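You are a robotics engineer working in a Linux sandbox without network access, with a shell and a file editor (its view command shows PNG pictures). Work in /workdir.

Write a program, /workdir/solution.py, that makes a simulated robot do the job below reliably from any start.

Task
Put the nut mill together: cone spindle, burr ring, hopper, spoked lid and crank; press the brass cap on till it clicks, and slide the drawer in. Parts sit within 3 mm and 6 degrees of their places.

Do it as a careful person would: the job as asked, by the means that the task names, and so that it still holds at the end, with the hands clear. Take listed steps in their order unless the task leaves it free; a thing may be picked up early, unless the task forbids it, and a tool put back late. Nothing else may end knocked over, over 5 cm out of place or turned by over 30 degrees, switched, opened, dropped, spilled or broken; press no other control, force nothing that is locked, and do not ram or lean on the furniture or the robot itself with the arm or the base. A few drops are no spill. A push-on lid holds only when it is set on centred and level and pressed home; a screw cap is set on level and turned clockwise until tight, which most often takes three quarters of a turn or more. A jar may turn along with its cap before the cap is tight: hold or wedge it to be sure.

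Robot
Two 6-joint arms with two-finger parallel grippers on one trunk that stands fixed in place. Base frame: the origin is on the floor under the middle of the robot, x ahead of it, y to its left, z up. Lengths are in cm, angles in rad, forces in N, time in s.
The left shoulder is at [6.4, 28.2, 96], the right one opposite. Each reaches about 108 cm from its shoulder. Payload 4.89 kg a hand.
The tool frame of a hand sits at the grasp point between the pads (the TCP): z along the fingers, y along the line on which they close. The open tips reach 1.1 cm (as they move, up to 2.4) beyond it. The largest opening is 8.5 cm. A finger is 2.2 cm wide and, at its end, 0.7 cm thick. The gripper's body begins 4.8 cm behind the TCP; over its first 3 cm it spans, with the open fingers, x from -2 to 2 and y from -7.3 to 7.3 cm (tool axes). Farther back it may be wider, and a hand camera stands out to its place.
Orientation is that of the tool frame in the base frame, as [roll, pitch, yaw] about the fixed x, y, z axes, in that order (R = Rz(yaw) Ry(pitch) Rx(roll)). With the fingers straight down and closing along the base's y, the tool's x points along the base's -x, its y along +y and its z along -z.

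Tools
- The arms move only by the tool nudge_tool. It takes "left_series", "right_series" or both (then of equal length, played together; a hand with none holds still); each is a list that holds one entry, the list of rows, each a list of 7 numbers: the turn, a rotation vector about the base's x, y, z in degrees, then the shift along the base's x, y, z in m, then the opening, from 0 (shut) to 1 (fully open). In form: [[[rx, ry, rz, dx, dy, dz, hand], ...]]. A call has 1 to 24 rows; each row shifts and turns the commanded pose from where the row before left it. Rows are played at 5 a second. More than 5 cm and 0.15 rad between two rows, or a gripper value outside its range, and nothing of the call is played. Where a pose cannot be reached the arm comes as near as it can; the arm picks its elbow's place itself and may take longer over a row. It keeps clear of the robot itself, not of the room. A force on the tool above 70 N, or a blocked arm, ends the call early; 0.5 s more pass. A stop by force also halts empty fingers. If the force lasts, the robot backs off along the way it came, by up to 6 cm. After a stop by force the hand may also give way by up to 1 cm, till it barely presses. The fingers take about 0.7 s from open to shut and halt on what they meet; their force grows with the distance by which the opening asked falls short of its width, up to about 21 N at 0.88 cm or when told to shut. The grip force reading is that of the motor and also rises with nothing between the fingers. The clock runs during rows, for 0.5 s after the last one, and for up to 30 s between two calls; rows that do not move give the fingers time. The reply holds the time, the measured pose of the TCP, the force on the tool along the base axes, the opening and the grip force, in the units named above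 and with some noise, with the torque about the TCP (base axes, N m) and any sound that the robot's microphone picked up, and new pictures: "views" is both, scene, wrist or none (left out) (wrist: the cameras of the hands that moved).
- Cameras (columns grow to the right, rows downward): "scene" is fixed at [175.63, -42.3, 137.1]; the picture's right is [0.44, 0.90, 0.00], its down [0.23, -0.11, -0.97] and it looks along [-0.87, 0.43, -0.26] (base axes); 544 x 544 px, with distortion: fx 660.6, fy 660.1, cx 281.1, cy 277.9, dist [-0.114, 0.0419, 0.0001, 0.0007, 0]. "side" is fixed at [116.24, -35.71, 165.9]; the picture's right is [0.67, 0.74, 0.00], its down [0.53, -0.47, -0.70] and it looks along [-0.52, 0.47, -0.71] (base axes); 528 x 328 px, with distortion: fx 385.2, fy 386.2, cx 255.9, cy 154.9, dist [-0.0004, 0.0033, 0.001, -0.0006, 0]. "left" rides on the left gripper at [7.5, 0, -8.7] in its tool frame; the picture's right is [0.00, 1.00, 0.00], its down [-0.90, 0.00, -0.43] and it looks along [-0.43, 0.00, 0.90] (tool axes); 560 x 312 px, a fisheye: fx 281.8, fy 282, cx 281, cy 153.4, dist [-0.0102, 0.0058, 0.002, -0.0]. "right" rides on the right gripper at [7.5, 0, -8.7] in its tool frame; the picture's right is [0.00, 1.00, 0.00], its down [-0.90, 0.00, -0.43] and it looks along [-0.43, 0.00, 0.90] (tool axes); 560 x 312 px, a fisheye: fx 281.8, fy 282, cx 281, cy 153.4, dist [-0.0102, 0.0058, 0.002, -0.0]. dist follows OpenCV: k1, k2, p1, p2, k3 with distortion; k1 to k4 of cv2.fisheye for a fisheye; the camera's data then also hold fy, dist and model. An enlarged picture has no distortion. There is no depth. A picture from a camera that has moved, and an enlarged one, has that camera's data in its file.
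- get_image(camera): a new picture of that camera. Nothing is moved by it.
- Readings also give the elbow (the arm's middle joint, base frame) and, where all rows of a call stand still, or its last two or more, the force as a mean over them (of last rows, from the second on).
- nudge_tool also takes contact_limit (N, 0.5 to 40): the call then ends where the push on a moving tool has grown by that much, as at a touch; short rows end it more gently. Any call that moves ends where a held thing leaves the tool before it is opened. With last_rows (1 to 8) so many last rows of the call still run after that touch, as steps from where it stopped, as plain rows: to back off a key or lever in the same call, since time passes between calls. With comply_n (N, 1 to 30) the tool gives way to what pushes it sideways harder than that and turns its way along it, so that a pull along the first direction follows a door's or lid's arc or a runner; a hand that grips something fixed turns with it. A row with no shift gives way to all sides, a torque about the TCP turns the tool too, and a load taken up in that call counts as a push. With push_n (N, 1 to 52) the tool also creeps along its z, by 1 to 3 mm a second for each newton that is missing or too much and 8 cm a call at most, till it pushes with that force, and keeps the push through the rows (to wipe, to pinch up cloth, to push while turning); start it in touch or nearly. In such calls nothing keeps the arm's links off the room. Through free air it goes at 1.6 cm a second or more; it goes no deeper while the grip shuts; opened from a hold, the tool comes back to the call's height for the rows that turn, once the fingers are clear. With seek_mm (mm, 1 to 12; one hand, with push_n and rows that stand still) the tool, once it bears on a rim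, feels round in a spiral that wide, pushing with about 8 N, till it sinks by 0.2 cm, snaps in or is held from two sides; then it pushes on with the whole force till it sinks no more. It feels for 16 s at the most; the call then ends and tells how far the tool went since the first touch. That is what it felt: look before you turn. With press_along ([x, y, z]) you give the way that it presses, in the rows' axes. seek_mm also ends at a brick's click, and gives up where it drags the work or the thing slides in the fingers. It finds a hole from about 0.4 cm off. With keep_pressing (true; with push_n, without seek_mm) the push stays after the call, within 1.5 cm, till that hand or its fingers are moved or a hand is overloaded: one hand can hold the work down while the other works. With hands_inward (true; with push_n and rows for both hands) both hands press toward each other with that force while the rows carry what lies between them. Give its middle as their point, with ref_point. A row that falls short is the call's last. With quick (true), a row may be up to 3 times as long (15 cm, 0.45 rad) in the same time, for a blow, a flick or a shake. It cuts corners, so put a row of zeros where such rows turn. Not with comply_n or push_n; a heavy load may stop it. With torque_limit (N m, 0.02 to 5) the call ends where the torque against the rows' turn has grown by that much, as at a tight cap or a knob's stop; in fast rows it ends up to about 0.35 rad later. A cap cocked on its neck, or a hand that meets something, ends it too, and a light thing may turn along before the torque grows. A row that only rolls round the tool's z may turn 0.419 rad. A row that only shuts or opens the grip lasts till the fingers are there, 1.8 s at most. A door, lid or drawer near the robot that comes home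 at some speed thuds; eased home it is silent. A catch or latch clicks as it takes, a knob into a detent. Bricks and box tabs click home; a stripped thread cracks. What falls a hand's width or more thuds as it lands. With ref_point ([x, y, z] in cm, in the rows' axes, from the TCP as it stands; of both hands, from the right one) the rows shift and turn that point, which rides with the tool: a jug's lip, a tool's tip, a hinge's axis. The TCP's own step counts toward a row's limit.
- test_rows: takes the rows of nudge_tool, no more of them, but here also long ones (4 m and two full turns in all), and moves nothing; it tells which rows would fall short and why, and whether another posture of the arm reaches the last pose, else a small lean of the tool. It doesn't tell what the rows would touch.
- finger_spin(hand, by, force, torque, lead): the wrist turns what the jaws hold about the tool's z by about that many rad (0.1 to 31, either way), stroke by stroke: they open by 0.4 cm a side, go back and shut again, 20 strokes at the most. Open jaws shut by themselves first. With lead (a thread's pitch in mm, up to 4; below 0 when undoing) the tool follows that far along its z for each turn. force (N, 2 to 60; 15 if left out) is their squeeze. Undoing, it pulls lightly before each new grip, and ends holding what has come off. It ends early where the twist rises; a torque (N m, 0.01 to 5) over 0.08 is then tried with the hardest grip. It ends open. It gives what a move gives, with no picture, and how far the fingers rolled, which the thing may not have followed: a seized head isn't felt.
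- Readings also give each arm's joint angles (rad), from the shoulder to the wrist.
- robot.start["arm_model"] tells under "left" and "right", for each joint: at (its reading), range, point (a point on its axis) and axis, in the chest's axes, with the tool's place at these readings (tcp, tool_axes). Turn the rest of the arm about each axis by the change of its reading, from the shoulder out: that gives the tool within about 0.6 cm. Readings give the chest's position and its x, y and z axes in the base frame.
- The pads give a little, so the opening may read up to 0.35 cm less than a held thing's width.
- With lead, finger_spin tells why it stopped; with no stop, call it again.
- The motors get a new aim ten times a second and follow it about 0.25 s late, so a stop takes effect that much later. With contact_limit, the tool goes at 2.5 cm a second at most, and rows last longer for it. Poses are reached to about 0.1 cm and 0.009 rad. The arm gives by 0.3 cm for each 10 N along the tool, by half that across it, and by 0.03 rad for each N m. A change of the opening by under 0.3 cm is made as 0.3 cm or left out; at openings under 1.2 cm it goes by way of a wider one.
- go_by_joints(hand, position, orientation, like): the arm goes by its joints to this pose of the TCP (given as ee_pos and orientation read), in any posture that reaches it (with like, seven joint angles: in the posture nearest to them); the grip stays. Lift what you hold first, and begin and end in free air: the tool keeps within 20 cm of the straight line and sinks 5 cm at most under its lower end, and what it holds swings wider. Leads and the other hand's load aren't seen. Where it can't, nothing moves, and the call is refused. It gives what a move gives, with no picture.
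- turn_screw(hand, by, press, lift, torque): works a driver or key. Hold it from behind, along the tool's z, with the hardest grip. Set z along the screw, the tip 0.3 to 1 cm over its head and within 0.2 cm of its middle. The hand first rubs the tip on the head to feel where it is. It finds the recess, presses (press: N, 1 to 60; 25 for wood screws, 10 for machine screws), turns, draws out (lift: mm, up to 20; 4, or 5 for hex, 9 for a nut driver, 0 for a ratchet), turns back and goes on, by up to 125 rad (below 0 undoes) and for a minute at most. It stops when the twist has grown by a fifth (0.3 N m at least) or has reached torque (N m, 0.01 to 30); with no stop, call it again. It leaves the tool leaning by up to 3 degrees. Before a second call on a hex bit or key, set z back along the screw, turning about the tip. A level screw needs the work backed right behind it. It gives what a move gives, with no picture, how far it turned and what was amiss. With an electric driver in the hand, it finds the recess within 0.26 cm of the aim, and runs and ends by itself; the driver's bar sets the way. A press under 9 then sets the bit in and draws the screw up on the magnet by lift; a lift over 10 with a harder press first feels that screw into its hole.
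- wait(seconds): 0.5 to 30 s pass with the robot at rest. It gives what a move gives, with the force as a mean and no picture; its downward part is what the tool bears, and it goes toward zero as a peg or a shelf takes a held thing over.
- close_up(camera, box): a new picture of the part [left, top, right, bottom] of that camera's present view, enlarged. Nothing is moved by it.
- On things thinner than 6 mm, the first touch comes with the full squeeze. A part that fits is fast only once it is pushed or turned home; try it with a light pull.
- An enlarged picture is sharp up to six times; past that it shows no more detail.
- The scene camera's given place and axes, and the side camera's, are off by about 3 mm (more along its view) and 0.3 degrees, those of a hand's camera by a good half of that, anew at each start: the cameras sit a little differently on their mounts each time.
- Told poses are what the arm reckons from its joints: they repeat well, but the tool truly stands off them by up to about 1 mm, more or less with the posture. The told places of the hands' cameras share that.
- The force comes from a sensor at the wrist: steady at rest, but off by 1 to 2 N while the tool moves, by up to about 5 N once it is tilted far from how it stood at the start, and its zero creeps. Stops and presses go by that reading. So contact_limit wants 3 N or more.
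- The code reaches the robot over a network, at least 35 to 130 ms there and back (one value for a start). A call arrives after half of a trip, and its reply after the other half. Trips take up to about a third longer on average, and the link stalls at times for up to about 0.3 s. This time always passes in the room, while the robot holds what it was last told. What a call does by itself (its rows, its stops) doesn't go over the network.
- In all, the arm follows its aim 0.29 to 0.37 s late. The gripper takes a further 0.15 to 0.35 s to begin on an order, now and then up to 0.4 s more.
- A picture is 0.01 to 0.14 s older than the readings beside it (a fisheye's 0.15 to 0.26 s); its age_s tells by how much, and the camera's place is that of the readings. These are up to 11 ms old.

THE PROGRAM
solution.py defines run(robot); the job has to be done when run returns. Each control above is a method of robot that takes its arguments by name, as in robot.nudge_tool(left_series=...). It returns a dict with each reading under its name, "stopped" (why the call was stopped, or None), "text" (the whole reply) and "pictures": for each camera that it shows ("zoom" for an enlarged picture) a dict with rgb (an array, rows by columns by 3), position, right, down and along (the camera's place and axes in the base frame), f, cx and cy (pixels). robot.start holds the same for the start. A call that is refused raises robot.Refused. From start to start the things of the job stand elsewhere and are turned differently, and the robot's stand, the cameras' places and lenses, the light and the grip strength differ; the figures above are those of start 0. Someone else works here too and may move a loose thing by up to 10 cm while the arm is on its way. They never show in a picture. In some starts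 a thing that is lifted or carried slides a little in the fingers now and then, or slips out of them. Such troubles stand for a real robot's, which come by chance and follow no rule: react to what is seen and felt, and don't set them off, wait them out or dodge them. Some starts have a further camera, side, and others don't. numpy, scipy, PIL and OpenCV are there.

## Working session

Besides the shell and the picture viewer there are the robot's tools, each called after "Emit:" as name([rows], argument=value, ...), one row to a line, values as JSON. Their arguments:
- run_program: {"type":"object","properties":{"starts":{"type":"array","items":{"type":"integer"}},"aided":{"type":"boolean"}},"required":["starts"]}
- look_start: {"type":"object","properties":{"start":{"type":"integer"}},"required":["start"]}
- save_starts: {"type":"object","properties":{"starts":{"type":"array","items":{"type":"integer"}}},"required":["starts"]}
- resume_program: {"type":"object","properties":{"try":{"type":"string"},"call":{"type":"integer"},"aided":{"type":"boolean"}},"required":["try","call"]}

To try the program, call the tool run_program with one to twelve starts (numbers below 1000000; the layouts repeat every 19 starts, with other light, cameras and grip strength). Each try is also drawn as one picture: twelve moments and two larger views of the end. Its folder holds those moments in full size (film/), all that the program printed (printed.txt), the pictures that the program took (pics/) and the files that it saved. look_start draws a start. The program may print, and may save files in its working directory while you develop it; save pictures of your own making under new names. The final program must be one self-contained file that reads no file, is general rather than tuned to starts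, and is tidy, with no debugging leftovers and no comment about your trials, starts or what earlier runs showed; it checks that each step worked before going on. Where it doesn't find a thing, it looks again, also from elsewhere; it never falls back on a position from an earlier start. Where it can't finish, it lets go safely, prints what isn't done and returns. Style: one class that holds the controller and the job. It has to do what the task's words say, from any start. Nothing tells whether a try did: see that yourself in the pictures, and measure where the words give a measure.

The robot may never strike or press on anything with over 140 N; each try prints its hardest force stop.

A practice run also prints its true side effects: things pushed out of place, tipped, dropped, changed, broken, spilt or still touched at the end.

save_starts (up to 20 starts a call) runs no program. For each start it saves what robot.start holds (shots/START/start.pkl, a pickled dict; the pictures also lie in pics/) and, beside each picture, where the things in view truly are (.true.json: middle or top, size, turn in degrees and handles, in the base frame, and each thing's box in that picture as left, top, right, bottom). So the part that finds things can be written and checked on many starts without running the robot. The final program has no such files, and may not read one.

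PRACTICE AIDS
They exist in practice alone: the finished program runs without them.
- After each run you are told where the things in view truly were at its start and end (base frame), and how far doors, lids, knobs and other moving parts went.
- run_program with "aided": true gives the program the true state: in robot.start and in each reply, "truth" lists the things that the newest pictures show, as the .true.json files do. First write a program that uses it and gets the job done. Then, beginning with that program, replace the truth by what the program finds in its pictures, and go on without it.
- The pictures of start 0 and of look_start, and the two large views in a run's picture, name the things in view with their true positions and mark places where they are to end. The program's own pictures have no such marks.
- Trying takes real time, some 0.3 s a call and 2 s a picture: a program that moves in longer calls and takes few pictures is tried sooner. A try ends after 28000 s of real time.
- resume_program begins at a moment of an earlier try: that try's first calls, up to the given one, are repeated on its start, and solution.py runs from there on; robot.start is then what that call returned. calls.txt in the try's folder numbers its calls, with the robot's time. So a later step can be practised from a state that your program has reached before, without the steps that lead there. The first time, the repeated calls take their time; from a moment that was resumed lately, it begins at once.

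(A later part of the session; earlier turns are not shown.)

```bash
cd /workdir && sed -n 1,330p src/d_job.py
```

```text
# ---------------------------------------------------------------- the job

# width: of the part between the pads. opening: on the way in and out. spots: (bearing in the
# part's frame, ahead, aside) of the grip. height: of the pads' lowest corner. tilt: the best one.
Grip = namedtuple("Grip", "width opening spots height tilt")
# place: in the case's frame. way: out of the seat. depth: how far out it first touches.
# clear: how far out it is free to move sideways. guide: the part it is lined up on.
Seat = namedtuple("Seat", "place yaws way depth clear guide")
Plan = namedtuple("Plan", "hand hold goal cost")

ROUND, SQUARE = range(0, 360, 15), range(0, 360, 90)
CENTRED = [(about, 0, 0) for about in ROUND]
GRIPS = {
    "case": Grip(3.5, 5.3, [(a, 0, s) for a in (90, 270) for s in (-4.35, 4.35)], 7.5, 0),
    "spindle": Grip(1.2, 3.6, CENTRED, 8.3, 25),
    "ring": Grip(5.15, 7.0, [(a, 0, 0) for a in ROUND if 40 < a % 180 < 140], 1.35, 35),
    "hopper": Grip(0.35, 2.2, [(a, 0, s) for a in ROUND for s in (-4.78, 4.78)], 4.45, 0),
    "lid": Grip(2.6, 4.4, CENTRED, 1.3, 25),
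    "crank": Grip(2.4, 4.0, [(a, 0, 0) for a in ROUND if 40 < a < 320], 0.6, 25),
    "cap": Grip(2.1, 3.8, CENTRED, 0.25, 25),
    "drawer": Grip(7.2, 8.5, [(a, s * x, 0) for a, s in ((0, 1), (180, -1))
                              for x in (2.0, 2.8, 3.6)], 1.0, 25),
}
ASTRIDE_KNOB = Grip(3.2, 3.2, [(0, 8.4, 0), (180, -8.4, 0)], 1.2, 35)
TILTS = (-25, -12, 0, 12, 25, 35, 45, 60)

SEATS = {
    "spindle": Seat(shift(z=5.13), SQUARE, UP, 1.35, 4.6, "case"),
    "ring": Seat(shift(z=7.3), (0, 180), UP, 1.2, 12.2, "case"),
    "hopper": Seat(shift(z=8.5), ROUND, UP, 1.2, 11.0, "ring"),
    "lid": Seat(shift(z=13.25), ROUND, UP, 5.15, 6.3, "spindle"),
    "crank": Seat(shift(z=16.05), SQUARE, UP, 2.3, 3.4, "spindle"),
    "cap": Seat(shift(z=17.52), ROUND, UP, 0.8, 2.0, "spindle"),
    "drawer": Seat(shift(5.2, 0, 1.14), (0,), np.array([1.0, 0, 0]), 5.9, 6.4, "case"),
}
DRAWER_HOME = shift(0.33, 0, 1.0)
DRAWER_LANE = np.array([(x, y, z) for x in np.arange(7, 20.1, 1) for y in np.arange(-5, 5.1, 1)
                        for z in (1, 3) if x < 18.1 or z > 2 > abs(y)])

YAWS = {"case": range(0, 180, 5), "hopper": [0], "lid": [0], "drawer": range(0, 360, 4),
        "crank": range(0, 360, 4), "block": range(0, 90, 6), "ring": range(0, 180, 15), "cap": [0]}
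SURVEY_PLACES = {"left": ((1, 42), (5, 26), (-4, 10)), "right": ((-2, -28), (3, -12), (-0.5, 4))}
RISK_ALLOWED = 7.0
SETBACKS_ALLOWED = 10


def hold_for(grip, spot, tilt):
    """The tool's pose in the part's frame."""
    about, ahead, aside = spot
    tip, turned = tip_reach(grip.width), hand_turn(0, tilt)
    bite = apply(turned, (-0.5 * np.clip(tilt / 25, -1, 1), 0, tip - 0.3))
    lowest = apply(turned, [(-1.1, 0, tip), (1.1, 0, tip)])[:, 2].min()
    return turn(z=about) @ shift(ahead - bite[0], aside, grip.height - lowest) @ turned


def overlap(body, others, gap=0.0):
    """Whether the (model, pose) body comes nearer than `gap` to one of the others."""
    return any(distance(*a, apply(b[1], b[0].edges[:, :3]), gap).min() < gap
               for other in others for a, b in ((body, other), (other, body)))


class Setback(Exception):
    """A step went wrong and has to be tried again."""


class MillAssembler:
    def __init__(self, robot):
        self.robot = robot
        self.readings = dict(robot.start)
        self.heard = ""
        self.hand = "right"
        self.aim = self.tool()
        self.opening = FULL_OPENING
        self.camera_error = {}
        self.parts = {}
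        self.clutter = cKDTree(np.zeros((1, 3)))
        self.mounted = []
        self.drawer_shut = False
        self.held = None
        self.in_hand = np.eye(4)
        self.taken_from = np.eye(4)

    # ------------------------------------------------------------ moving

    def tool(self):
        pose = shift(*self.readings[self.hand + "_ee_pos"])
        angles = self.readings[self.hand + "_orientation"]
        pose[:3, :3] = Rotation.from_euler("xyz", angles).as_matrix()
        return pose

    def finger_gap(self):
        return self.readings[self.hand + "_opening"]

    def play(self, tools, **options):
        """Leads the working hand through the poses. Returns why it was stopped, if it was."""
        while len(tools):
            tools, rows = [*straight(self.hand, self.aim, tools[0], 4.5, 8.0), *tools[1:]], []
            batch, tools = tools[:24], tools[24:]
            for tool in batch:
                step = [*turn_between(self.aim, tool), *(tool[:3, 3] - self.aim[:3, 3]) / 100]
                rows.append([*map(float, step), self.opening / FULL_OPENING])
                self.aim = tool
            series = {self.hand + "_series": [rows]}
            reply = self.robot.nudge_tool(**series, views="none", **options)
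            self.readings.update(reply)
            self.heard += str(reply.get("heard", ""))
            stopped = reply["stopped"]
            self.keep_track(batch, stopped)
            if self.held and (self.finger_gap() < 0.12 or "left the tool" in str(stopped)):
                name, self.held = self.held, None
                del self.parts[name]
                raise Setback(f"the {name} slipped out of the fingers")
            if stopped or np.linalg.norm((self.aim - batch[-1])[:3, 3]) > 3:
                return stopped or "the arm fell short"
        return None

    def keep_track(self, tools, stopped):
        """Draws the aim toward the measured pose. The arm comes to rest a little off each time,
        so one reading is only half believed."""
        now = self.tool()
        if stopped:
            self.aim = min(tools, key=lambda tool: np.linalg.norm(tool[:3, 3] - now[:3, 3]))
        off = now[:3, 3] - self.aim[:3, 3]
        share = 0.5 if np.linalg.norm(off) < 0.4 else 1.0
        place = self.aim[:3, 3] + share * off
        self.aim = turn(*share * turn_between(self.aim, now)) @ self.aim
        self.aim[:3, 3] = place

    def move(self, goal, step=1.5):
        return self.play([*straight(self.hand, self.aim, goal, step), goal])

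    def feel(self, goal, step=0.1, limit=4.0):
        """A slow move that ends at a touch."""
        return self.play(straight(self.hand, self.aim, goal, step), contact_limit=limit)

    def ease(self, goal, step=0.5):
        """A slow move on which nothing should be met."""
        if self.feel(goal, step, limit=6.0):
            raise Setback("the hand met something")

    def set_fingers(self, opening):
        self.opening = opening
        self.play([self.aim] * 4)

    def bodies(self, *without):
        return [(SHAPES[name], pose) for name, pose in self.parts.items() if name not in without]

    def risk(self, hand, tools, balls, bodies, margin=1.5):
        """For each tool pose, a cost for coming near things and limits; infinite past them."""
        room, _, arm = posture(hand, tools)
        fine, costs = room >= 0, np.full(len(tools), np.inf)
        balls = np.concatenate([carried(tools[fine], balls), arm[fine]], axis=1)
        centres, radii = balls[..., :3], balls[..., 3]
        gaps = [distance(*body, centres, radii.ravel() + margin) for body in bodies]
        gaps = (np.array(gaps + [centres[..., 2] - COUNTER]) - radii).min(axis=2)
        loose = self.clutter.query(centres, distance_upper_bound=8)[0] - radii
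        cost = (np.maximum(1 - gaps / margin, 0) ** 2).sum(axis=0)
        crowding = np.maximum(1 - loose / (margin + 0.5), 0) ** 2
        cost += 6 * crowding.max(axis=1) + 0.1 * crowding.sum(axis=1)
        cost += 2 * np.maximum(1 - room[fine] / 4, 0) ** 2
        costs[fine] = np.where(gaps.min(axis=0) < 0, np.inf, cost)
        return costs

    def travel(self, goal):
        """Rises, crosses over and comes down, on the shortest way that is clear of everything.
        Where it has to come near something, it goes slowly and by feel."""
        hand, balls, routes = self.hand, hand_balls(self.finger_gap()), []
        if self.held:
            load = apply(self.in_hand, skin(SHAPES[self.held]))
            balls = np.vstack([balls, np.c_[load, np.zeros(len(load))]])
        middle = between(hand, self.aim, goal, [0.5])[0]
        detours = [[]] + [[shift(*apply(turn(z=a), (10, 0, 0))) @ middle] for a in ROUND[::4]]
        for detour in detours + [[shift(58, 28 * SIDE[hand], 110) @ hand_turn(-80 * SIDE[hand], 15)]]:
            for rise in (0, 3, 6, 10, 15, 20, 26):
                level = min(self.aim[2, 3], goal[2, 3]) + rise
                tops = [lifted(hand, pose, level) for pose in (self.aim, *detour, goal)]
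                stops = [self.aim, *tops, goal]
                route = np.concatenate([straight(hand, *leg) for leg in zip(stops, stops[1:])])
                risks = np.minimum(self.risk(hand, route, balls, self.bodies(self.held), 3.0), 30)
                routes.append((np.sum(risks + 12 * risks ** 2 + 0.1), route, risks))
                if not risks.any():
                    break
            _, route, risks = min(routes, key=lambda option: option[0])
            if risks.max() <= max(risks[0], risks[-1], 0.1):
                break
        near = maximum_filter1d(risks, 3) > 0.35
        for part in np.split(np.arange(len(route)), np.flatnonzero(np.diff(near)) + 1):
            caution = {"contact_limit": 10.0} if near[part[0]] else {}
            if self.play([*route[part], route[part[-1]]], **caution):
                raise Setback("the arm was stopped on its way")

    def park(self):
        self.travel(shift(38, 48 * SIDE[self.hand], 124) @ hand_turn(180, 0))

    def use(self, hand):
        """Makes this the working hand, with the other one out of its way."""
        if hand != self.hand:
            self.park()
            self.hand = hand
            self.aim = self.tool()
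            self.opening = min(self.finger_gap(), FULL_OPENING)

    # ------------------------------------------------------------ looking

    def picture(self, frame):
        """An enlarged view of that box of the working hand's camera."""
        picture = self.robot.close_up(camera=self.hand, box=frame)["pictures"]["zoom"]
        told, tool = shift(*picture["position"]), self.tool()
        axes = np.c_[picture["right"], picture["down"], picture["along"]]
        told[:3, :3] = Rotation.from_matrix(axes).as_matrix()
        error = self.camera_error.get(self.hand, np.eye(4))
        balls = carried(tool[None], hand_balls(self.finger_gap()))[0]
        if self.held:
            self.parts[self.held] = tool @ self.in_hand
        return make_view(picture, tool @ error @ inverse(tool) @ told, balls)

    def zoom(self, points):
        """An enlarged view of the points, placed by a rough model of the fisheye."""
        lens = self.robot.start["pictures"][self.hand]
        size = np.array(lens["rgb"].shape[1::-1])
        local = apply(inverse(self.tool() @ CAMERA), points)
        angle = np.arctan2(np.linalg.norm(local[:, :2], axis=1), local[:, 2])
        pixels = [lens["cx"], lens["cy"]] + lens["f"] * angle[:, None] * unit(local[:, :2])
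        low, high = np.clip([pixels.min(axis=0), pixels.max(axis=0)], 0, size)
        half = np.clip(0.5 * (high - low).max() + 12, 47, size.min() / 2)
        middle = np.clip((low + high) / 2, half, size - half)
        return self.picture([int(round(v)) for v in (*(middle - half), *(middle + half))])

    def view_of(self, name):
        return self.zoom(apply(self.parts[name], SHAPES[name].edges[:, :3]))

    def calibrate(self):
        """Finds how far the camera is off its told place, from how it sees the fingers."""
        errors = []
        for opening in (2.0, 3.0, 4.2):
            self.set_fingers(opening)
            model, tool = pads(self.finger_gap(), tip_reach(self.finger_gap())), self.tool()
            view = self.zoom(apply(tool, model.edges[:, :3]))._replace(balls=np.zeros((0, 4)))
            found = fit(model, tool, [view], (0.18, 0.18, 0.18, 0, 0, 0))
            errors.append((inverse(found.pose) @ tool)[:3, 3] * (found.support > 0.5))
        self.camera_error[self.hand] = shift(*np.median(errors, axis=0))

    def survey(self):
        """Overlapping views from above, with one hand after the other."""
        views = []
        for hand in sorted(SIDE, key=lambda hand: hand == self.hand):
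            self.use(hand)
            places = SURVEY_PLACES[hand]
            for x, heading, tilt in ((52, 60, 25.5), (67, 60, 25.5), (82, 55, 25.5), (94, 30, 35)):
                places = places[::-1]
                for dx, y in places:
                    turned = hand_turn(-SIDE[hand] * heading, tilt)
                    tool = shift(x + dx, y, COUNTER + 40) @ turned @ shift(*-CAMERA[:3, 3])
                    if posture(hand, tool[None])[0][0] > 0:
                        self.travel(tool)
                        if hand not in self.camera_error:
                            self.calibrate()
                        if self.opening < FULL_OPENING:
                            self.set_fingers(FULL_OPENING)
                        views.append(self.picture([128, 0, 434, 306]))
        return views

    def take_stock(self):
        """Finds the case, the loose parts and whatever else stands on the counter."""
        views = self.survey()

        def refined(name, pose):
            near = sorted(views, key=lambda v: np.linalg.norm(v.camera[:3, 3] - pose[:3, 3]))
            return fit(SHAPES[name], pose, near[:5], (0.2, 0.2, 0, 0, 0, 3)).pose

        if not self.mounted:
            layer = fuser([flatten(view, []) for view in views])
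            pose = search(layer, SHAPES["case"], np.eye(4), YAWS["case"], 1)[0][1]
            self.parts["case"] = refined("case", pose)
        self.parts = {name: self.parts[name] for name in ("case", *self.mounted)}
        flat_views = [flatten(view, self.bodies()) for view in views]
        layer = fuser(flat_views)
        for name in YAWS:
            if name not in self.parts:
                for _, pose in search(layer, SHAPES[name], np.eye(4), YAWS[name]):
                    if not overlap((SHAPES[name], pose), self.bodies()):
                        self.parts[name] = refined(name, pose)
                        break
        if "block" in self.parts:
            self.parts.setdefault("spindle", self.parts["block"] @ shift(z=0.5))
        points = raised_points(flat_views, layer)
        for model, pose in self.bodies():
            points = points[solid_distance(bounds(model), apply(inverse(pose), points)) > 1.5]
        columns = np.vstack([solid_things(points) - drop * UP for drop in range(13)])
        self.clutter = cKDTree(np.unique(columns[columns[:, 2] > COUNTER], axis=0))

    def vantage(self, eyes, point):
        """Takes a hand's camera to the handiest of the places, with the point in its view."""
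        options = []
        tools = np.array([shift(*eye) @ hand_turn(heading, tilt) @ shift(*-CAMERA[:3, 3])
                          for eye in eyes for heading in ROUND for tilt in (0, 25, 45, 60)])
        seen = unit(np.array([apply(inverse(tool @ CAMERA), point) for tool in tools]))
        off = np.hypot(seen[:, 0] / 0.5, (seen[:, 1] + 0.1) / 0.25)
        tools, off = tools[off < 1], off[off < 1]
        for hand in SIDE:
            cost = self.risk(hand, tools, hand_balls(FULL_OPENING), self.bodies(), 2.5)
            cost += 0.3 * off ** 2 + 0.5 * (hand != self.hand)
            options.append((cost.min(), hand, tools[cost.argmin()]))
        cost, hand, tool = min(options, key=lambda option: option[0])
        if np.isinf(cost):
            raise Setback("there is no place to look from")
        self.use(hand)
        self.travel(tool)

    def measure(self, name, view, spread, frame=None):
        """Fits a part to the view, starting from where it is thought to be."""
        pose = self.parts[name]
        frame = shift(*pose[:3, 3]) if frame is None else frame
        found = fit(SHAPES[name], pose, [view], spread, frame, self.bodies(name))
        if found.support < 0.55:
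            raise Setback(f"the {name} is not where it was")
        return found.pose

    def sight_mill(self, name, view, spread, frame=None):
        """Measures a part of the mill. The rest of it is taken to be off by as much."""
        pose = self.measure(name, view, spread, frame)
        motion = pose @ inverse(self.parts[name])
        if name != "case":
            point = (pose if frame is None else frame)[:3, 3]
            motion = shift(*apply(motion, point) - point)
        self.parts.update({part: motion @ self.parts[part] for part in ("case", *self.mounted)})
        self.parts[name] = pose

    def sight_case(self):
        view = self.view_of("case")
```

```bash
cd /workdir && sed -n 330,642p src/d_job.py; cat dev/trace.py; cat tools/off.py; cat tools/sum.sh; ls tools runs
```

```text
        view = self.view_of("case")
        self.sight_mill("case", view, (0.25, 0.25, 0.1, 0, 0, 1.5))
        return view

    def find_front(self):
        """The case looks the same both ways round from above; its label tells the front."""
        self.vantage(apply(self.parts["case"], [(x, y, 24) for x in (-16, 16) for y in (-5, 0, 5)]),
                     apply(self.parts["case"], (0, 0, 6)))
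        view = self.sight_case()
        self.parts["case"] = max((self.parts["case"] @ turn(z=yaw) for yaw in (0, 180)),
                                 key=lambda pose: paint_likeness(SHAPES["case"], pose, [view]))

    # ------------------------------------------------------------ handling

    def plan(self, name, grip, goals, way_in=lambda tool: [tool], later=0.0):
        """The hand, the hold and the goal with the least risk, both here and at the goal.
        way_in: gives the poses that lead to one of the tool. later: a cost for each goal."""
        pose, others = self.parts[name], self.bodies(name)
        shut = hand_balls(grip.width + 0.4)
        both = np.vstack([shut, hand_balls(grip.opening)])
        holds = np.array([hold_for(grip, spot, tilt) for spot in grip.spots for tilt in TILTS])
        liking = np.tile(((np.array(TILTS) - grip.tilt) / 22) ** 2, len(grip.spots))
        ends = np.concatenate([goal @ holds for goal in goals])
        _, first, same = np.unique(np.round(ends * 50), True, True, axis=0)

        def worst(hand, ways, balls, bodies):
            return self.risk(hand, np.concatenate(ways), balls, bodies).reshape(len(ways), -1).max(1)

        options = []
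        for hand in SIDE:
            here = worst(hand, [raised(tool, 0, 3, 7) for tool in pose @ holds], both, self.bodies())
            there = worst(hand, [way_in(tool) for tool in ends[first]], shut, others)
            there += worst(hand, [raised(tool, 0, 3, 7) for tool in ends[first]], both, others)
            cost = there[same].reshape(len(goals), -1) + here + liking + later
            cost += 0.3 * (hand != self.hand)
            goal, hold = np.unravel_index(cost.argmin(), cost.shape)
            options.append(Plan(hand, holds[hold], goals[goal], cost.min()))
        return min(options, key=lambda plan: plan.cost)

    def reach(self, name, grip, plan):
        """Looks closely at the part and comes down around it."""
        if np.isinf(plan.cost):
            raise Setback(f"no hand can take the {name} to its place")
        self.use(plan.hand)
        self.set_fingers(grip.opening)
        self.travel(shift(z=7) @ self.parts[name] @ plan.hold)
        self.parts[name] = self.measure(name, self.view_of(name), (0.3, 0.3, 0.05, 0, 0, 3))
        for height in (3, 1.5, 0):
            self.ease(shift(z=height) @ self.parts[name] @ plan.hold)
        self.parts[name] = self.measure(name, self.view_of(name), (0.1, 0.1, 0.05, 0, 0, 1))

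    def grasp(self, name, plan):
        grip = GRIPS[name]
        self.reach(name, grip, plan)
        self.set_fingers(0.0)
        if abs(self.finger_gap() - grip.width) > min(0.5, 0.7 * grip.width):
            self.set_fingers(grip.opening)
            raise Setback(f"the fingers missed the {name}")
        self.held, self.taken_from = name, self.parts[name]
        self.in_hand = inverse(self.tool()) @ self.taken_from

    def measure_load(self):
        """The part may have shifted in the fingers."""
        self.parts[self.held] = self.tool() @ self.in_hand
        bite = self.tool() @ shift(z=tip_reach(self.finger_gap()) - 0.8)
        pose = self.measure(self.held, self.view_of(self.held), (0.2, 0.06, 0.2, 1, 3, 1.5), bite)
        self.in_hand = inverse(self.tool()) @ pose

    def let_go(self):
        name, self.held = self.held, None
        self.parts[name] = self.tool() @ self.in_hand
        self.set_fingers(GRIPS[name].opening)
        self.ease(shift(z=7) @ self.aim)

    def insert(self, goal, out, slack=0.35):
        """Eases the load to the goal, against the direction `out`. Where it catches, it is drawn
        back, measured again and tried a little to one side. Returns whether it got there."""
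        across = unit(np.cross(out, (0.1, 1, 0)))
        offsets = [radius * apply(turn(*out * angle), across)
                   for radius in (0.09, 0.18) for angle in (0, 120, 240, 60, 180, 300)]
        for offset in [0 * out, 0 * out, *offsets]:
            tool = shift(*offset) @ goal @ inverse(self.in_hand)
            self.move(shift(*out * ((self.aim - tool)[:3, 3] @ out)) @ tool, 0.2)
            self.feel(shift(*out * -0.25) @ tool)
            if (self.tool() - tool)[:3, 3] @ out < slack:
                return True
            self.move(shift(*out * 0.4) @ self.aim, 0.2)
            self.measure_load()
        return False

    def put_back(self):
        """Sets the load down where it was taken from."""
        self.travel(shift(z=4) @ self.taken_from @ inverse(self.in_hand))
        if not self.insert(self.taken_from, UP):
            self.feel(shift(z=-4) @ self.aim)
        self.let_go()

    # ------------------------------------------------------------ the steps

    def foresee(self, changed, steps):
        """The highest risk of the steps if the parts stood as `changed` says."""
        real, cost = self.parts, 0.0
        case = changed.get("case", real["case"])
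        for name in steps:
            earlier = list(SEATS)[len(self.mounted):list(SEATS).index(name)]
            self.parts = {**real, **{n: case @ SEATS[n].place for n in earlier}, **changed}
            if "crank" in earlier and "crank" not in changed:
                del self.parts["crank"]
            cost = max(cost, self.plan_mount(name).cost)
            if name == "drawer":
                self.parts[name] = case @ SEATS[name].place
                cost = max(cost, self.plan_push().cost)
            if cost > RISK_ALLOWED:
                steps.sort(key=lambda step: step != name)
                break
        self.parts = real
        return cost

    def room_around(self, points, names):
        gaps = [distance(SHAPES[name], self.parts[name], points, 3).min() for name in names]
        return min(gaps + [self.clutter.query(points)[0].min()])

    def choose_stand(self):
        """A plan to drag the case a little so that every part can be brought to it, the drawer
        too. None if it stands well enough as it is."""
        case = self.parts["case"]
        loose = [name for name in self.parts if name != "case"]
        steps = [name for name in SEATS if name in self.parts][::-1]
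        walls = np.vstack([square(6.4, 0.7), square(6.1, 4), square(6.1, 8)])[:, :3]
        room = min(self.room_around(apply(case, walls), loose) - 0.2, 1.5)
        shifts = [(0, 0, 0)] + [apply(turn(z=a), (r, 0, 0)) for r in (2.5, 4.5) for a in ROUND[::3]]
        changes = sorted(((by, yaw) for by in shifts for yaw in range(-170, 180, 10)),
                         key=lambda c: np.linalg.norm(c[0]) + 0.3 * c[0][0] + abs(c[1]) / 10)
        options = []
        for change in changes:
            by, yaw = change
            way = [shift(*t * np.array(by)) @ case @ turn(z=t * yaw) for t in np.linspace(1, 0, 7)]
            stays = change is changes[0]
            lane = self.room_around(apply(way[0], DRAWER_LANE), {"block"} & set(loose))
            if lane < (0.7 if stays else 1.5):
                continue
            if min(self.room_around(apply(pose, walls), loose) for pose in way) < room:
                continue
            plan = None if stays else self.plan("case", GRIPS["case"], way[:1])
            cost = 0.0 if stays else plan.cost
            if cost <= RISK_ALLOWED:
                cost = self.foresee({"case": way[0]}, steps)
                options.append((cost, plan))
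            if cost <= RISK_ALLOWED - (0 if stays else 1.5):
                break
        return min(options, key=lambda option: option[0], default=(0, None))[1]

    def drag_case(self, plan):
        """The case lags behind the hand as it turns, so it is measured on the way."""
        self.grasp("case", plan)
        for _ in range(3):
            goal = plan.goal @ inverse(self.in_hand)
            self.play([*straight(self.hand, self.aim, goal, 0.3, 2.0), goal])
            pose = self.measure("case", self.view_of("case"), (0.5, 0.5, 0.1, 0, 0, 8))
            self.in_hand = inverse(self.tool()) @ pose
            if np.linalg.norm(turn_between(pose, plan.goal)) < 1.5:
                break
        self.let_go()
        self.parts["case"] = upright(self.parts["case"])
        self.sight_case()

    def lookout(self, name, tool, back):
        """The tool's pose at the seat, drawn out and back to see past its load."""
        seat = SEATS[name]
        out = self.parts["case"][:3, :3] @ (seat.clear * seat.way + (1 - seat.way[2]) * np.r_[2, 0, 3])
        return shift(*(out - back * np.cross(UP, tool[:3, 1]) * seat.way[2])) @ tool

    def best_lookout(self, name, tool):
        guide, balls = SEATS[name].guide, hand_balls(self.finger_gap())
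        marks = apply(self.parts[guide], SHAPES[guide].edges[:, :3])
        marks = marks[marks[:, 2] > marks[:, 2].max() - 2.5]
        options = []
        for back in range(2, 11):
            stand = self.lookout(name, tool, back)
            load, fingers = (SHAPES[name], stand @ self.in_hand), carried(stand[None], balls[:-7])[0]
            eye = (stand @ CAMERA)[:3, 3]
            seen = [unhidden(marks + 0.5 * way, eye, [load], fingers) for way in np.eye(3) - 0.5]
            cost = self.risk(self.hand, stand[None], balls, self.bodies(name))[0]
            options.append((cost + 0.1 * back - 3 * np.mean(seen), back, stand))
        return min(options)[2]

    def way_in(self, name, tool):
        seat = SEATS[name]
        out = self.parts["case"][:3, :3] @ seat.way
        tools = [shift(*out * d) @ tool for d in np.linspace(0, seat.clear, 4)]
        return tools + [self.lookout(name, tool, 6)]

    def goals(self, name):
        """The poses in which the part is seated."""
        seat, base = SEATS[name], self.parts["case"].copy()
        if seat.guide == "spindle":
            top = apply(self.parts["spindle"], (0, 0, 12.8))
            base = shift(*top[:2], base[2, 3]) @ turn(z=bearing(self.parts["spindle"][:3, 0]))
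        elif seat.guide == "ring":
            base[:2, 3] = apply(self.parts["ring"], (0, 0, 2.4))[:2]
        return [base @ seat.place @ turn(z=yaw) for yaw in seat.yaws]

    def plan_mount(self, name):
        """The crank has to point where it leaves room for the last steps."""
        goals, later = self.goals(name), 0.0
        if name == "crank":
            steps = [step for step in ("drawer", "cap") if step in self.parts]
            later = np.clip([[self.foresee({name: goal}, steps) - 3] for goal in goals], 0, 50)
        return self.plan(name, GRIPS[name], goals, lambda tool: self.way_in(name, tool), later)

    def plan_push(self):
        return self.plan("drawer", ASTRIDE_KNOB, [self.parts["case"] @ shift(x=-1.3) @ DRAWER_HOME])

    def sight_seat(self, name):
        guide = SEATS[name].guide
        if guide == "spindle":
            top = self.parts["spindle"] @ shift(z=12.4)
            view = self.zoom(apply(top, square(1, 1)[:, :3] * [1, 1, 0.5]))
            for spread in (0.2, 0.06):
                top = self.parts["spindle"] @ shift(z=12.4)
                self.sight_mill("spindle", view, (spread, spread, 0.03, 0.3, 0.3, 90 * spread), top)
        else:
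            self.sight_case()
            if guide == "ring":
                self.sight_mill("ring", self.view_of("ring"), (0.06, 0.06, 0.02, 0, 0, 1))

    def mount(self, name):
        seat = SEATS[name]
        plan = self.plan_mount(name)
        self.grasp(name, plan)
        self.move(shift(z=3) @ self.aim, 0.8)
        self.measure_load()
        self.travel(self.best_lookout(name, plan.goal @ inverse(self.in_hand)))
        self.measure_load()
        self.sight_seat(name)
        goal = min(self.goals(name), key=lambda goal: np.linalg.norm(turn_between(goal, plan.goal)))
        out = self.parts["case"][:3, :3] @ seat.way
        self.heard = ""
        for height in (seat.clear, seat.depth + 0.7, seat.depth + 0.4):
            self.ease(shift(*out * height) @ goal @ inverse(self.in_hand))
        if not self.insert(goal, out, 2.0 if name == "drawer" else 0.35):
            self.feel(shift(*out * seat.clear) @ goal @ inverse(self.in_hand), 0.5, 10)
            raise Setback(f"the {name} does not go in")
        if name == "cap":
            self.press_cap()
        self.let_go()
        self.mounted.append(name)
        self.check_seat(name)

    def press_cap(self):
        for force in (10, 15, 22, 30):
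            if "snap" in self.heard or "click" in self.heard:
                break
            self.play([self.aim] * 8, push_n=force, press_along=[0, 0, -1])
        self.move(shift(z=0.25) @ self.aim, 0.1)

    def check_seat(self, name):
        self.sight_case()
        self.parts[name] = self.measure(name, self.view_of(name), (0.15, 0.15, 0.12, 1.5, 1.5, 2))
        print("SEAT", name, (inverse(self.parts["case"] @ SEATS[name].place) @ self.parts[name])[:3, 3], lean(self.parts[name]))

    def shut_drawer(self):
        """Pushes on the drawer's front, with a fingertip on either side of its knob."""
        home = self.parts["case"] @ DRAWER_HOME
        self.reach("drawer", ASTRIDE_KNOB, self.plan_push())
        out = self.parts["case"][:3, 0]
        left = (self.parts["drawer"] - home)[:3, 3] @ out
        self.feel(shift(*out * -(left + 2.2)) @ self.aim, 0.12, 6)
        self.parts["drawer"] = home
        self.move(shift(*out * 1.5) @ self.aim, 0.5)
        self.ease(shift(z=7) @ self.aim)
        self.sight_case()
        pose = self.measure("drawer", self.view_of("drawer"), (0.4, 0.05, 0.02, 0, 0, 0.5), home)
        self.parts["drawer"] = pose
        print("SEAT drawer home", (inverse(self.parts["case"] @ DRAWER_HOME) @ pose)[:3, 3])
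        self.drawer_shut = True

    def recover(self):
        if self.held:
            self.put_back()
        else:
            self.feel(shift(z=5) @ self.aim, 0.5, 10)

    def work(self):
        """Takes stock and does the steps that are left."""
        self.take_stock()
        if not self.mounted:
            self.find_front()
            for _ in range(3):
                plan = self.choose_stand()
                if plan is None:
                    break
                self.drag_case(plan)
        for name in SEATS:
            if name not in self.mounted:
                if name not in self.parts:
                    raise Setback(f"the {name} is not to be seen")
                self.mount(name)
        self.shut_drawer()

    def assemble(self):
        for _ in range(SETBACKS_ALLOWED):
            try:
                self.recover()
                self.work()
                break
            except Setback as setback:
                print(f"Setback: {setback}.")
        self.park()


def run(robot):
    MillAssembler(robot).assemble()


import pickle, time, traceback
np.set_printoptions(precision=2, suppress=True, linewidth=170)
NAMES={'nut mill case':'case','cone spindle':'spindle','burr ring':'ring','hopper':'hopper','spoked lid':'lid','crank':'crank','mill drawer':'drawer','brass cap':'cap','spindle block':'block'}
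def topose(n,t):
    T=turn(z=t['yaw']-(90 if n in('case','drawer','ring') else 0));T[:3,3]=t['centre'];T[2,3]=t['foot_top_z'][0]
    if n=='crank':T[:3,3]-=4.05*T[:3,0]
    if n=='drawer':T[:3,3]-=1.85*T[:3,0]
    return T
def desc(p): return f"{p[:3,3]} yaw {bearing(p[:3,0]):.1f} lean {lean(p):.1f}"
_fit=fit; LOG=dict(n=0,who=None,on=False)
def fit(model,pose,views,spread,frame=None,bodies=()):
    r=_fit(model,pose,views,spread,frame,bodies)
    name=next((n for n in SHAPES if SHAPES[n] is model),'other')
    if len(views)<5:
        LOG['n']+=1
        print(f"   fit{LOG['n']:03d} {name} sup {r.support:.2f} {desc(r.pose)} d {r.pose[:3,3]-pose[:3,3]} r {turn_between(pose,r.pose)}")
        vs=[dict(camera=v.camera,focal=v.focal,centre=v.centre,balls=v.balls,jpg=cv2.imencode('.jpg',np.clip(np.exp(v.light)-20,0,255).astype(np.uint8))[1] if not hasattr(LOG['who'],'raw') else LOG['who'].raw[id(v.light)]) for v in views]
        pickle.dump(dict(name=name,pose=pose,views=vs,spread=spread,frame=frame,bodies=[(next((n for n in SHAPES if SHAPES[n] is m),'other'),p) for m,p in bodies],out=r.pose,support=r.support,tool=LOG['who'].tool(),opening=LOG['who'].readings[LOG['who'].hand+'_opening']),open(f"fit{LOG['n']:03d}.pkl",'wb'))
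    return r
_make_view=make_view
def make_view(picture,camera,balls):
    v=_make_view(picture,camera,balls); LOG['who'].raw[id(v.light)]=cv2.imencode('.png',picture['rgb'])[1]; return v
class Traced(MillAssembler):
    def __init__(s,robot):
        super().__init__(robot); LOG['who']=s; s.raw={}; s.truth={}; s.note(robot.start)
    def note(s,rep):
        tr=rep.get('truth')
        if tr:
            for t in (tr['things'] if isinstance(tr,dict) else tr):
                if t['name'] in NAMES: s.truth[NAMES[t['name']]]=topose(NAMES[t['name']],t)
    def play(s,tools,**o):
        h0=s.heard; r=super().play(tools,**o); L=s.readings; h=s.hand
        if r or 'push_n' in o: print(f"   t{L['time']:.0f} {list(o.values())} stop={r and r[8:].replace('the force on the tool changed by as much as was asked','touch').split(';')[0]} p {s.tool()[:3,3]} off {s.tool()[:3,3]-tools[-1][:3,3]} F {L[h+'_contact_force']} T {L[h+'_wrist_torque']} op {L[h+'_opening']}")
        if s.heard!=h0: print('   >> heard',s.heard)
        return r
    def reach(s,name,grip,p):
        T=s.parts[name]@p.hold; G=p.goal@p.hold
        print(f"PLAN {name} t{s.readings['time']:.0f} {p.hand} head {bearing(T[:3,1])+90:.0f}->{bearing(G[:3,1])+90:.0f} tilt {np.degrees(np.arcsin(T[2,0])):.0f} cost {p.cost:.1f} goal {desc(p.goal)}")
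        super().reach(name,grip,p)
    def survey(s):
        vs=super().survey(); s.ns=getattr(s,'ns',0)+1
        pickle.dump([dict(camera=v.camera,focal=v.focal,centre=v.centre,balls=v.balls,jpg=s.raw[id(v.light)]) for v in vs],open(f'survey{s.ns}.pkl','wb')); return vs
    def take_stock(s):
        t=time.process_time(); super().take_stock(); print('STOCK cpu',round(time.process_time()-t,1),'t',s.readings['time'],{h:e[:3,3] for h,e in s.camera_error.items()})
        for n,p in s.parts.items(): print('  ',n,desc(p))
        pickle.dump((s.parts,s.clutter.data,s.camera_error),open(f'stock{s.ns}.pkl','wb'))
SETBACKS_ALLOWED=3
import builtins
FULL=open('log.txt','w'); BRIEF=[]
def print(*a):
    l=' '.join(map(str,a)); FULL.write(l+'\n'); FULL.flush()
    if l.startswith(('Setback','Not done','Traceback','!')): builtins.print(f"t{LOG['who'].readings['time']:.0f}",l)
def run(robot):
    try: Traced(robot).assemble()
    except Exception: print('Traceback '+traceback.format_exc()[-900:])
# offline harness: MillAssembler with a dummy robot
exec(open('/workdir/tools/lib.py').read())
exec(open('/workdir/src/d_job.py').read())
class Dummy:
    def __init__(s,i): s.start=load(f'/workdir/shots/{i%19}/start.pkl')
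def job(i,stock=None):
    J=MillAssembler(Dummy(i)); J.parts=truth(i)
    if stock:
        p,c,e=load(stock); J.parts=p; J.clutter=cKDTree(c)
    return J
def seat(J,name):
    J.parts[name]=J.parts['case']@SEATS[name].place; J.mounted.append(name)
def desc(p): return f"{p[:3,3]} yaw {bearing(p[:3,0]):.1f} lean {lean(p):.1f}"
#!/bin/bash
# compact summary of run logs
for d in "$@"; do echo "== $d"; grep -E "PLAN|SEAT|Setback|heard|stop=|Trace|Not done|^!" $d/log.txt | sed -E 's/ goal .*//; s/ \(.*hand\): / /; s/ p \[[^]]*\]//; s/ T \[.*//; s/(\.[0-9]{2})[0-9]+/\1/g; s/ +/ /g' | cut -c1-110; done
runs:
002_start4
003_start13
004_start13
006_start13
007_start10
007_start3
007_start6
007_start8
008_start13
009_start13
010_start13
010_start32
011_start32
011_start51
012_start32
013_start32
014_start32
015_start0
015_start1
015_start6
015_start8
016_start0
016_start1
016_start6
016_start8

tools:
cmap.py
data.py
fv.py
lib.py
meas.py
metro.py
mont.py
off.py
restock.py
sum.sh
summ.py
tile.py
```

```bash
cd /workdir && tools/sum.sh runs/016_start1 runs/016_start8 runs/015_start1 runs/015_start8; ls runs/016_start1 | head -80 | tr '\n' ' '; cat tools/lib.py tools/data.py tools/cmap.py tools/restock.py tools/tile.py
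```

```text
== runs/016_start1
PLAN spindle t165 left head 77->-83 tilt 25 cost 1.1
 t235 [4.0] stop=in row 20 touch off [ 0.03 -0.01 0.22] F [-0.2, 0.8, -0.7]
SEAT spindle [-0.01 0.05 0. ] 0.34
PLAN ring t241 left head 65->-69 tilt 35 cost 2.0
Setback: the ring slipped out of the fingers.
PLAN ring t366 left head 49->-84 tilt 35 cost 2.0
 t446 [4.0] stop=in row 19 touch off [ 0.04 -0. 0.21] F [0.1, 1.3, -0.8]
SEAT ring [ 0.02 0.02 -0.01] 0.07
PLAN hopper t452 left head 60->186 tilt -25 cost 2.9
 t510 [4.0] stop=in row 19 touch off [ 0.01 -0.03 0.2 ] F [1.7, -1.4, 0.3]
SEAT hopper [-0.01 -0.09 -0.02] 0.32
PLAN lid t515 left head -60->261 tilt 25 cost 1.2
 t573 [4.0] stop=in row 11 touch off [-0.04 0. 0.28] F [0.3, 1.3, -1.5]
SEAT lid [ 0.04 -0.04 0.07] 0.27
PLAN crank t579 left head 257->-85 tilt 25 cost 2.4
SEAT crank [ 0.06 -0.16 -0.14] 5.24
PLAN cap t628 left head 135->21 tilt 25 cost 2.4
Setback: the cap slipped out of the fingers.
PLAN cap t753 left head -0->-84 tilt -25 cost inf
Setback: no hand can take the cap to its place.
== runs/016_start8
PLAN case t162 right head -86->194 tilt 0 cost 1.0
PLAN spindle t213 right head -1->-16 tilt 35 cost 1.0
 t277 [4.0] stop=in row 20 touch off [ 0.02 -0.02 0.3 ] F [-1.3, 0.4, 2.4]
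SEAT spindle [-0. 0.02 0.04] 0.10
PLAN ring t283 right head -12->44 tilt 35 cost 2.0
 t334 [4.0] stop=in row 20 touch off [0. 0.05 0.26] F [-0.9, 0.4, 3.1]
SEAT ring [0. 0.02 0. ] 0.35
PLAN hopper t340 right head 45->74 tilt 25 cost 3.0
 t387 [4.0] stop=in row 19 touch off [ 0.05 -0.07 0.24] F [-0.6, 0.5, 2.2]
SEAT hopper [0.03 0.08 0. ] 0.19
PLAN lid t393 right head 150->-31 tilt 25 cost 1.2
 t449 [4.0] stop=in row 10 touch off [0.01 0.05 0.3 ] F [-0.5, -0.1, 2.0]
SEAT lid [-0.1 0.01 0.08] 0.33
PLAN crank t455 right head -11->60 tilt 25 cost 3.2
Setback: the crank slipped out of the fingers.
 >> heard thud, thud
PLAN crank t591 right head 15->90 tilt 25 cost 11.6
Setback: the crank is not where it was.
PLAN crank t743 right head 16->90 tilt 25 cost 10.7
Setback: the crank is not where it was.
== runs/015_start1
Traceback ~~~~~~~~~~~~^^^^^^^^^^^^^^^^^^^^^^^^^^^^^^^^^^^^^^^^^^^^^^^^^^^^^^^^^^^^^^^^^^^^^^^^^^^^^^^^
 h0=s.heard; r=super().play(tools,**o); L=s.readings; h=s.hand
== runs/015_start8
PLAN spindle t151 right head -1->-26 tilt 35 cost 1.0
 t190 [4.0] stop=in row 20 touch off [-0.02 0.03 0.33] F [-1.3, -0.1, 2.4]
SEAT spindle [ 0.02 -0.05 0.1 ] 0.12
PLAN ring t195 right head -73->63 tilt 35 cost 3.7
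 t218 [] stop=in row 4 the held thing left the tool off [-10.19 10.45 -7.05] F [-0.5, -0.6, -0.6]
Setback: the arm was stopped on its way.
Setback: the ring slipped out of the fingers.
PLAN ring t312 right head -61->78 tilt 35 cost 2.0
 t384 [4.0] stop=in row 19 touch off [-0.02 0.01 0.27] F [-0.3, 0.6, 2.2]
SEAT ring [ 0.01 0.03 -0.02] 0.10
PLAN hopper t390 right head -60->-11 tilt 25 cost 3.0
 t441 [4.0] stop=in row 18 touch off [-0.05 0.03 0.24] F [-0.7, 0.0, 2.2]
SEAT hopper [-0.01 -0.01 0.01] 0.15
PLAN lid t447 right head 195->-41 tilt 25 cost 1.2
 t500 [4.0] stop=in row 10 touch off [0.01 0.01 0.28] F [-0.8, -0.2, 1.2]
SEAT lid [-0.03 -0.03 0.06] 0.22
PLAN crank t506 right head 79->49 tilt 25 cost 51.8
Setback: the fingers missed the crank.
calls.txt film film.png fit001.pkl fit002.pkl fit003.pkl fit004.pkl fit005.pkl fit006.pkl fit007.pkl fit008.pkl fit009.pkl fit010.pkl fit011.pkl fit012.pkl fit013.pkl fit014.pkl fit015.pkl fit016.pkl fit017.pkl fit018.pkl fit019.pkl fit020.pkl fit021.pkl fit022.pkl fit023.pkl fit024.pkl fit025.pkl fit026.pkl fit027.pkl fit028.pkl fit029.pkl fit030.pkl fit031.pkl fit032.pkl fit033.pkl fit034.pkl fit035.pkl fit036.pkl fit037.pkl fit038.pkl fit039.pkl fit040.pkl fit041.pkl fit042.pkl fit043.pkl fit044.pkl fit045.pkl fit046.pkl fit047.pkl fit048.pkl fit049.pkl fit050.pkl log.txt pics printed.txt solution.py stock1.pkl stock2.pkl stock3.pkl survey1.pkl survey2.pkl survey3.pkl import sys,time; sys.path.insert(0,'/workdir/tools')
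from data import *
for f in ('a_geometry','b_vision','c_arm'): exec(open(f'/workdir/src/{f}.py').read())
np.set_printoptions(precision=2,suppress=True,linewidth=170)
def toolof(L,h):
    T=np.eye(4);T[:3,:3]=Rotation.from_euler('xyz',L[h+'_orientation']).as_matrix();T[:3,3]=L[h+'_ee_pos'];return T
def viewof(f):
    pic,L=load(f);C=np.eye(4);C[:3,:3]=Rotation.from_matrix(np.c_[pic['right'],pic['down'],pic['along']]).as_matrix();C[:3,3]=pic['position']
    h=min(SIDE,key=lambda h:np.linalg.norm(np.array(L[h+'_ee_pos'])-pic['position']))
    return make_view(pic,C,carried(toolof(L,h)[None],hand_balls(L[h+'_opening']))[0])
def rgb(v): return np.clip(np.exp(v.light)-20,0,255).astype(np.uint8)[...,::-1].copy()
def overlay(v,items,im=None,bodies=()):
    im=rgb(v) if im is None else im
    for m,p in items:
        e=samples_in_view(m,p,v,bodies)
        for u,w in project(v,apply(p,e[:,:3])): cv2.circle(im,(int(round(u*16)),int(round(w*16))),14,(0,255,0),-1,cv2.LINE_AA,4)
    return im
def tile(ims,cols,out,s=1):
    ims=[cv2.resize(i,(560,560)) for i in ims]
    while len(ims)%cols: ims.append(np.zeros_like(ims[0]))
    a=np.vstack([np.hstack(ims[i:i+cols]) for i in range(0,len(ims),cols)])
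    cv2.imwrite(out,cv2.resize(a,None,fx=s,fy=s,interpolation=cv2.INTER_AREA))
YAWS=dict(case=range(0,180,5),block=range(0,90,6),ring=range(0,180,15),hopper=[0],lid=[0],crank=range(0,360,4),cap=[0],drawer=range(0,360,4))
import pickle,json,glob,numpy as np
NAMES={'nut mill case':'case','cone spindle':'spindle','burr ring':'ring','hopper':'hopper','spoked lid':'lid','crank':'crank','mill drawer':'drawer','brass cap':'cap'}
def Rz(a):
    a=np.radians(a);T=np.eye(4);T[:2,:2]=[[np.cos(a),-np.sin(a)],[np.sin(a),np.cos(a)]];return T
def topose(n,t):
    yaw=t['yaw']-(90 if n in('case','drawer','ring') else 0)
    T=Rz(yaw);T[:3,3]=t['centre'];T[2,3]=t['foot_top_z'][0]
    if n=='crank':T[:3,3]-=4.05*T[:3,0]
    if n=='drawer':T[:3,3]-=1.85*T[:3,0]
    return T
def truth(i):
    T={}
    for f in glob.glob(f'/workdir/shots/{i%19}/pics/*.true.json'):
        for t in json.load(open(f))['things']:
            if t['name'] in NAMES: T[NAMES[t['name']]]=topose(NAMES[t['name']],t)
    T['block']=T['spindle'].copy();T['block'][2,3]=90
    return T
def load(f): return pickle.load(open(f,'rb'))
# cmap.py out stock.pkl... : top-view map of parts and clutter (x up, y left)
exec(open('/workdir/tools/off.py').read())
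def cmap(parts,pts,title=''):
    S=6; im=np.full((int(80*S),int(116*S),3),255,np.uint8)
    uv=lambda p:(int((67-p[1])*S),int((115-p[0])*S))
    for x in range(40,115,10): cv2.line(im,uv((x,67)),uv((x,-49)),(230,230,230)); cv2.putText(im,str(x),uv((x,67)),0,.4,(0,0,0))
    for y in range(-40,67,10): cv2.line(im,uv((35,y)),uv((115,y)),(230,230,230)); cv2.putText(im,str(y),uv((36,y)),0,.4,(0,0,0))
    for p in pts[np.argsort(pts[:,2])]:
        c=cv2.applyColorMap(np.uint8([[min(255,(p[2]-90)*20)]]),cv2.COLORMAP_JET)[0,0]; cv2.circle(im,uv(p),2,tuple(map(int,c)),-1)
    for n,T in parts.items():
        for p in apply(T,SHAPES[n].edges[:,:3]): cv2.circle(im,uv(p),1,(0,0,0),-1)
        cv2.putText(im,n,uv(T[:3,3]),0,.4,(200,0,200))
    cv2.putText(im,title,(60,14),0,.5,(0,0,255)); return im
if __name__=='__main__' and len(sys.argv)>2:
    ims=[cmap(*load(f)[:2],f) for f in sys.argv[2:]]
    if len(ims)%2: ims.append(ims[0]*0)
    cv2.imwrite(sys.argv[1],np.vstack([np.hstack(ims[i:i+2]) for i in range(0,len(ims),2)]))
# restock.py out survey.pkl... : rerun take_stock on saved surveys (nothing mounted)
exec(open('/workdir/tools/cmap.py').read().split("if __name__")[0])
def views_of(f): return [make_view(dict(rgb=cv2.imdecode(v['jpg'],1),f=v['focal'],cx=v['centre'][0],cy=v['centre'][1]),v['camera'],v['balls']) for v in load(f)]
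if __name__=='__main__' and len(sys.argv)>2:
    ims=[]
    for f in sys.argv[2:]:
        J=job(0); J.parts={}; vs=views_of(f); J.survey=lambda:vs; J.take_stock()
        pickle.dump((J.parts,J.clutter.data,{}),open(f.replace('survey','restock'),'wb'))
        ims.append(cmap(J.parts,J.clutter.data,f))
    if len(ims)%2: ims.append(ims[0]*0)
    cv2.imwrite(sys.argv[1],np.vstack([np.hstack(ims[i:i+2]) for i in range(0,len(ims),2)]))
import sys,pickle,cv2,numpy as np
out,cols=sys.argv[1],int(sys.argv[2]); ims=[]
for f in sys.argv[3:]:
    if f.endswith('.pkl'): im=pickle.load(open(f,'rb'))[0]['rgb'][...,::-1].copy()
    else: im=cv2.imread(f)
    cv2.putText(im,f.split('/')[-1][:-4],(4,14),0,0.5,(0,0,255),1)
    ims.append(im)
H=max(i.shape[0] for i in ims);W=max(i.shape[1] for i in ims)
ims=[cv2.copyMakeBorder(i,0,H-i.shape[0],0,W-i.shape[1],0) for i in ims]
while len(ims)%cols: ims.append(np.zeros_like(ims[0]))
cv2.imwrite(out,np.vstack([np.hstack(ims[i:i+cols]) for i in range(0,len(ims),cols)]))
```

View /workdir/start0/pics/000_side.png

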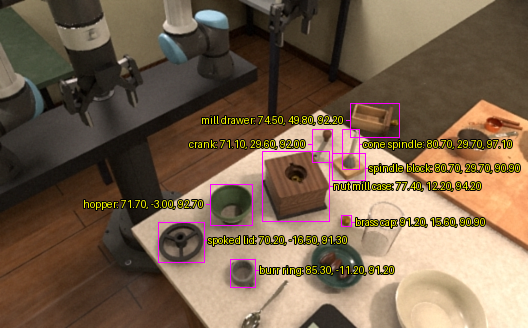

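```bash
cd /workdir && head -c 600 runs/016_start1/calls.txt; echo; grep -n "left the tool" runs/01[56]_start*/calls.txt | cut -c1-300; cat runs/016_start1/printed.txt | head; ls runs/016_start1/film runs/016_start1/pics | head -40; grep -B6 -A3 "Setback" runs/016_start1/log.txt | cut -c1-200 | head -60
```

```text
1 3.0 s nudge_tool
2 6.7 s nudge_tool
3 11.6 s nudge_tool
4 14.2 s nudge_tool
5 14.3 s close_up
6 17.1 s nudge_tool
7 17.2 s close_up
8 19.4 s nudge_tool
9 19.5 s close_up
10 22.1 s nudge_tool
11 22.1 s close_up
12 25.0 s nudge_tool
13 25.1 s close_up
14 27.7 s nudge_tool
15 27.8 s close_up
16 30.4 s nudge_tool
17 30.5 s close_up
18 33.2 s nudge_tool
19 33.3 s close_up
20 36.1 s nudge_tool
21 36.2 s close_up
22 38.7 s nudge_tool
23 38.8 s close_up
24 41.7 s nudge_tool
25 41.8 s close_up
26 44.4 s nudge_tool
27 44.5 s close_up
28 47.0 s nudge_tool
29 47.1 s close_up
30 50.0 s nudge_tool
31 54.2
t266 Setback: the ring slipped out of the fingers.
t654 Setback: the cap slipped out of the fingers.
t753 Setback: no hand can take the cap to its place.
runs/016_start1/film:
00_0s.png
01_25s.png
02_60s.png
03_84s.png
04_106s.png
05_163s.png
06_241s.png
07_299s.png
08_393s.png
09_493s.png
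10_690s.png
11_778s.png

runs/016_start1/pics:
000_left.json
000_left.png
000_right.json
000_right.png
000_scene.json
000_scene.png
000_side.json
000_side.png
007_zoom.json
007_zoom.png
009_zoom.json
009_zoom.png
012_zoom.json
012_zoom.png
014_zoom.json
014_zoom.png
017_zoom.json
017_zoom.png
019_zoom.json
019_zoom.png
022_zoom.json
022_zoom.png
024_zoom.json
024_zoom.png
027_zoom.json
   fit013 case sup 0.94 [79.96 14.19 89.89] yaw -173.8 lean 0.0 d [ 0.02 -0.03  0.  ] r [-0.   -0.   -0.01]
   fit014 spindle sup 0.91 [79.97 14.15 95.02] yaw -84.4 lean 0.3 d [-0.   -0.01  0.03] r [-0.22 -0.04 -0.51]
SEAT spindle [-0.01  0.05  0.  ] 0.3410983473888869
PLAN ring t241 left head 65->-69 tilt 35 cost 2.0 goal [79.96 14.19 97.19] yaw 6.2 lean 0.0
   fit015 ring sup 0.99 [66.55 19.22 89.92] yaw 140.1 lean 0.0 d [ 0.16  0.29 -0.08] r [ 0.   -0.    0.24]
   fit016 ring sup 0.95 [66.54 19.21 89.89] yaw 140.1 lean 0.0 d [-0.01 -0.01 -0.03] r [ 0. -0.  0.]
Setback: the ring slipped out of the fingers.
STOCK cpu 27.7 t 365.6 {'left': array([0.02, 0.16, 0.17]), 'right': array([0.15, 0.15, 0.12])}
   case [79.96 14.19 89.89] yaw -173.8 lean 0.0
   spindle [79.97 14.15 95.02] yaw -84.4 lean 0.3
--
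   fit047 crank sup 0.82 [ 79.87  14.35 105.78] yaw 96.8 lean 5.2 d [-0.07  0.11 -0.03] r [-4.67 -1.99  0.72]
SEAT crank [ 0.06 -0.16 -0.14] 5.245066994355338
PLAN cap t628 left head 135->21 tilt 25 cost 2.4 goal [ 79.97  14.22 107.39] yaw -113.5 lean 0.0
   fit048 cap sup 0.93 [76.55 37.94 89.94] yaw -0.0 lean 0.0 d [ 0.05  0.33 -0.06] r [-0.   -0.    0.01]
   fit049 cap sup 1.00 [76.54 37.96 89.92] yaw -0.0 lean 0.0 d [-0.    0.01 -0.02] r [0. 0. 0.]
   fit050 cap sup 0.98 [76.66 38.1  92.87] yaw 0.4 lean 0.7 d [ 0.14  0.13 -0.06] r [0.58 0.37 0.39]
Setback: the cap slipped out of the fingers.
STOCK cpu 25.3 t 752.9 {'left': array([0.02, 0.16, 0.17]), 'right': array([0.15, 0.15, 0.12])}
   case [79.95 14.19 89.87] yaw -173.8 lean 0.0
   spindle [79.98 14.15 95.  ] yaw -83.5 lean 0.3
--
   lid [ 79.91  14.22 103.19] yaw -40.0 lean 0.3
   crank [ 79.87  14.35 105.78] yaw 96.8 lean 5.2
   drawer [73.61 52.14 90.  ] yaw -28.6 lean 0.0
   block [82.72 30.75 90.  ] yaw 76.7 lean 0.0
   cap [91.1 15.7 90. ] yaw -0.0 lean 0.0
PLAN cap t753 left head -0->-84 tilt -25 cost inf goal [ 79.97  14.22 107.39] yaw -83.5 lean 0.0
Setback: no hand can take the cap to its place.
```

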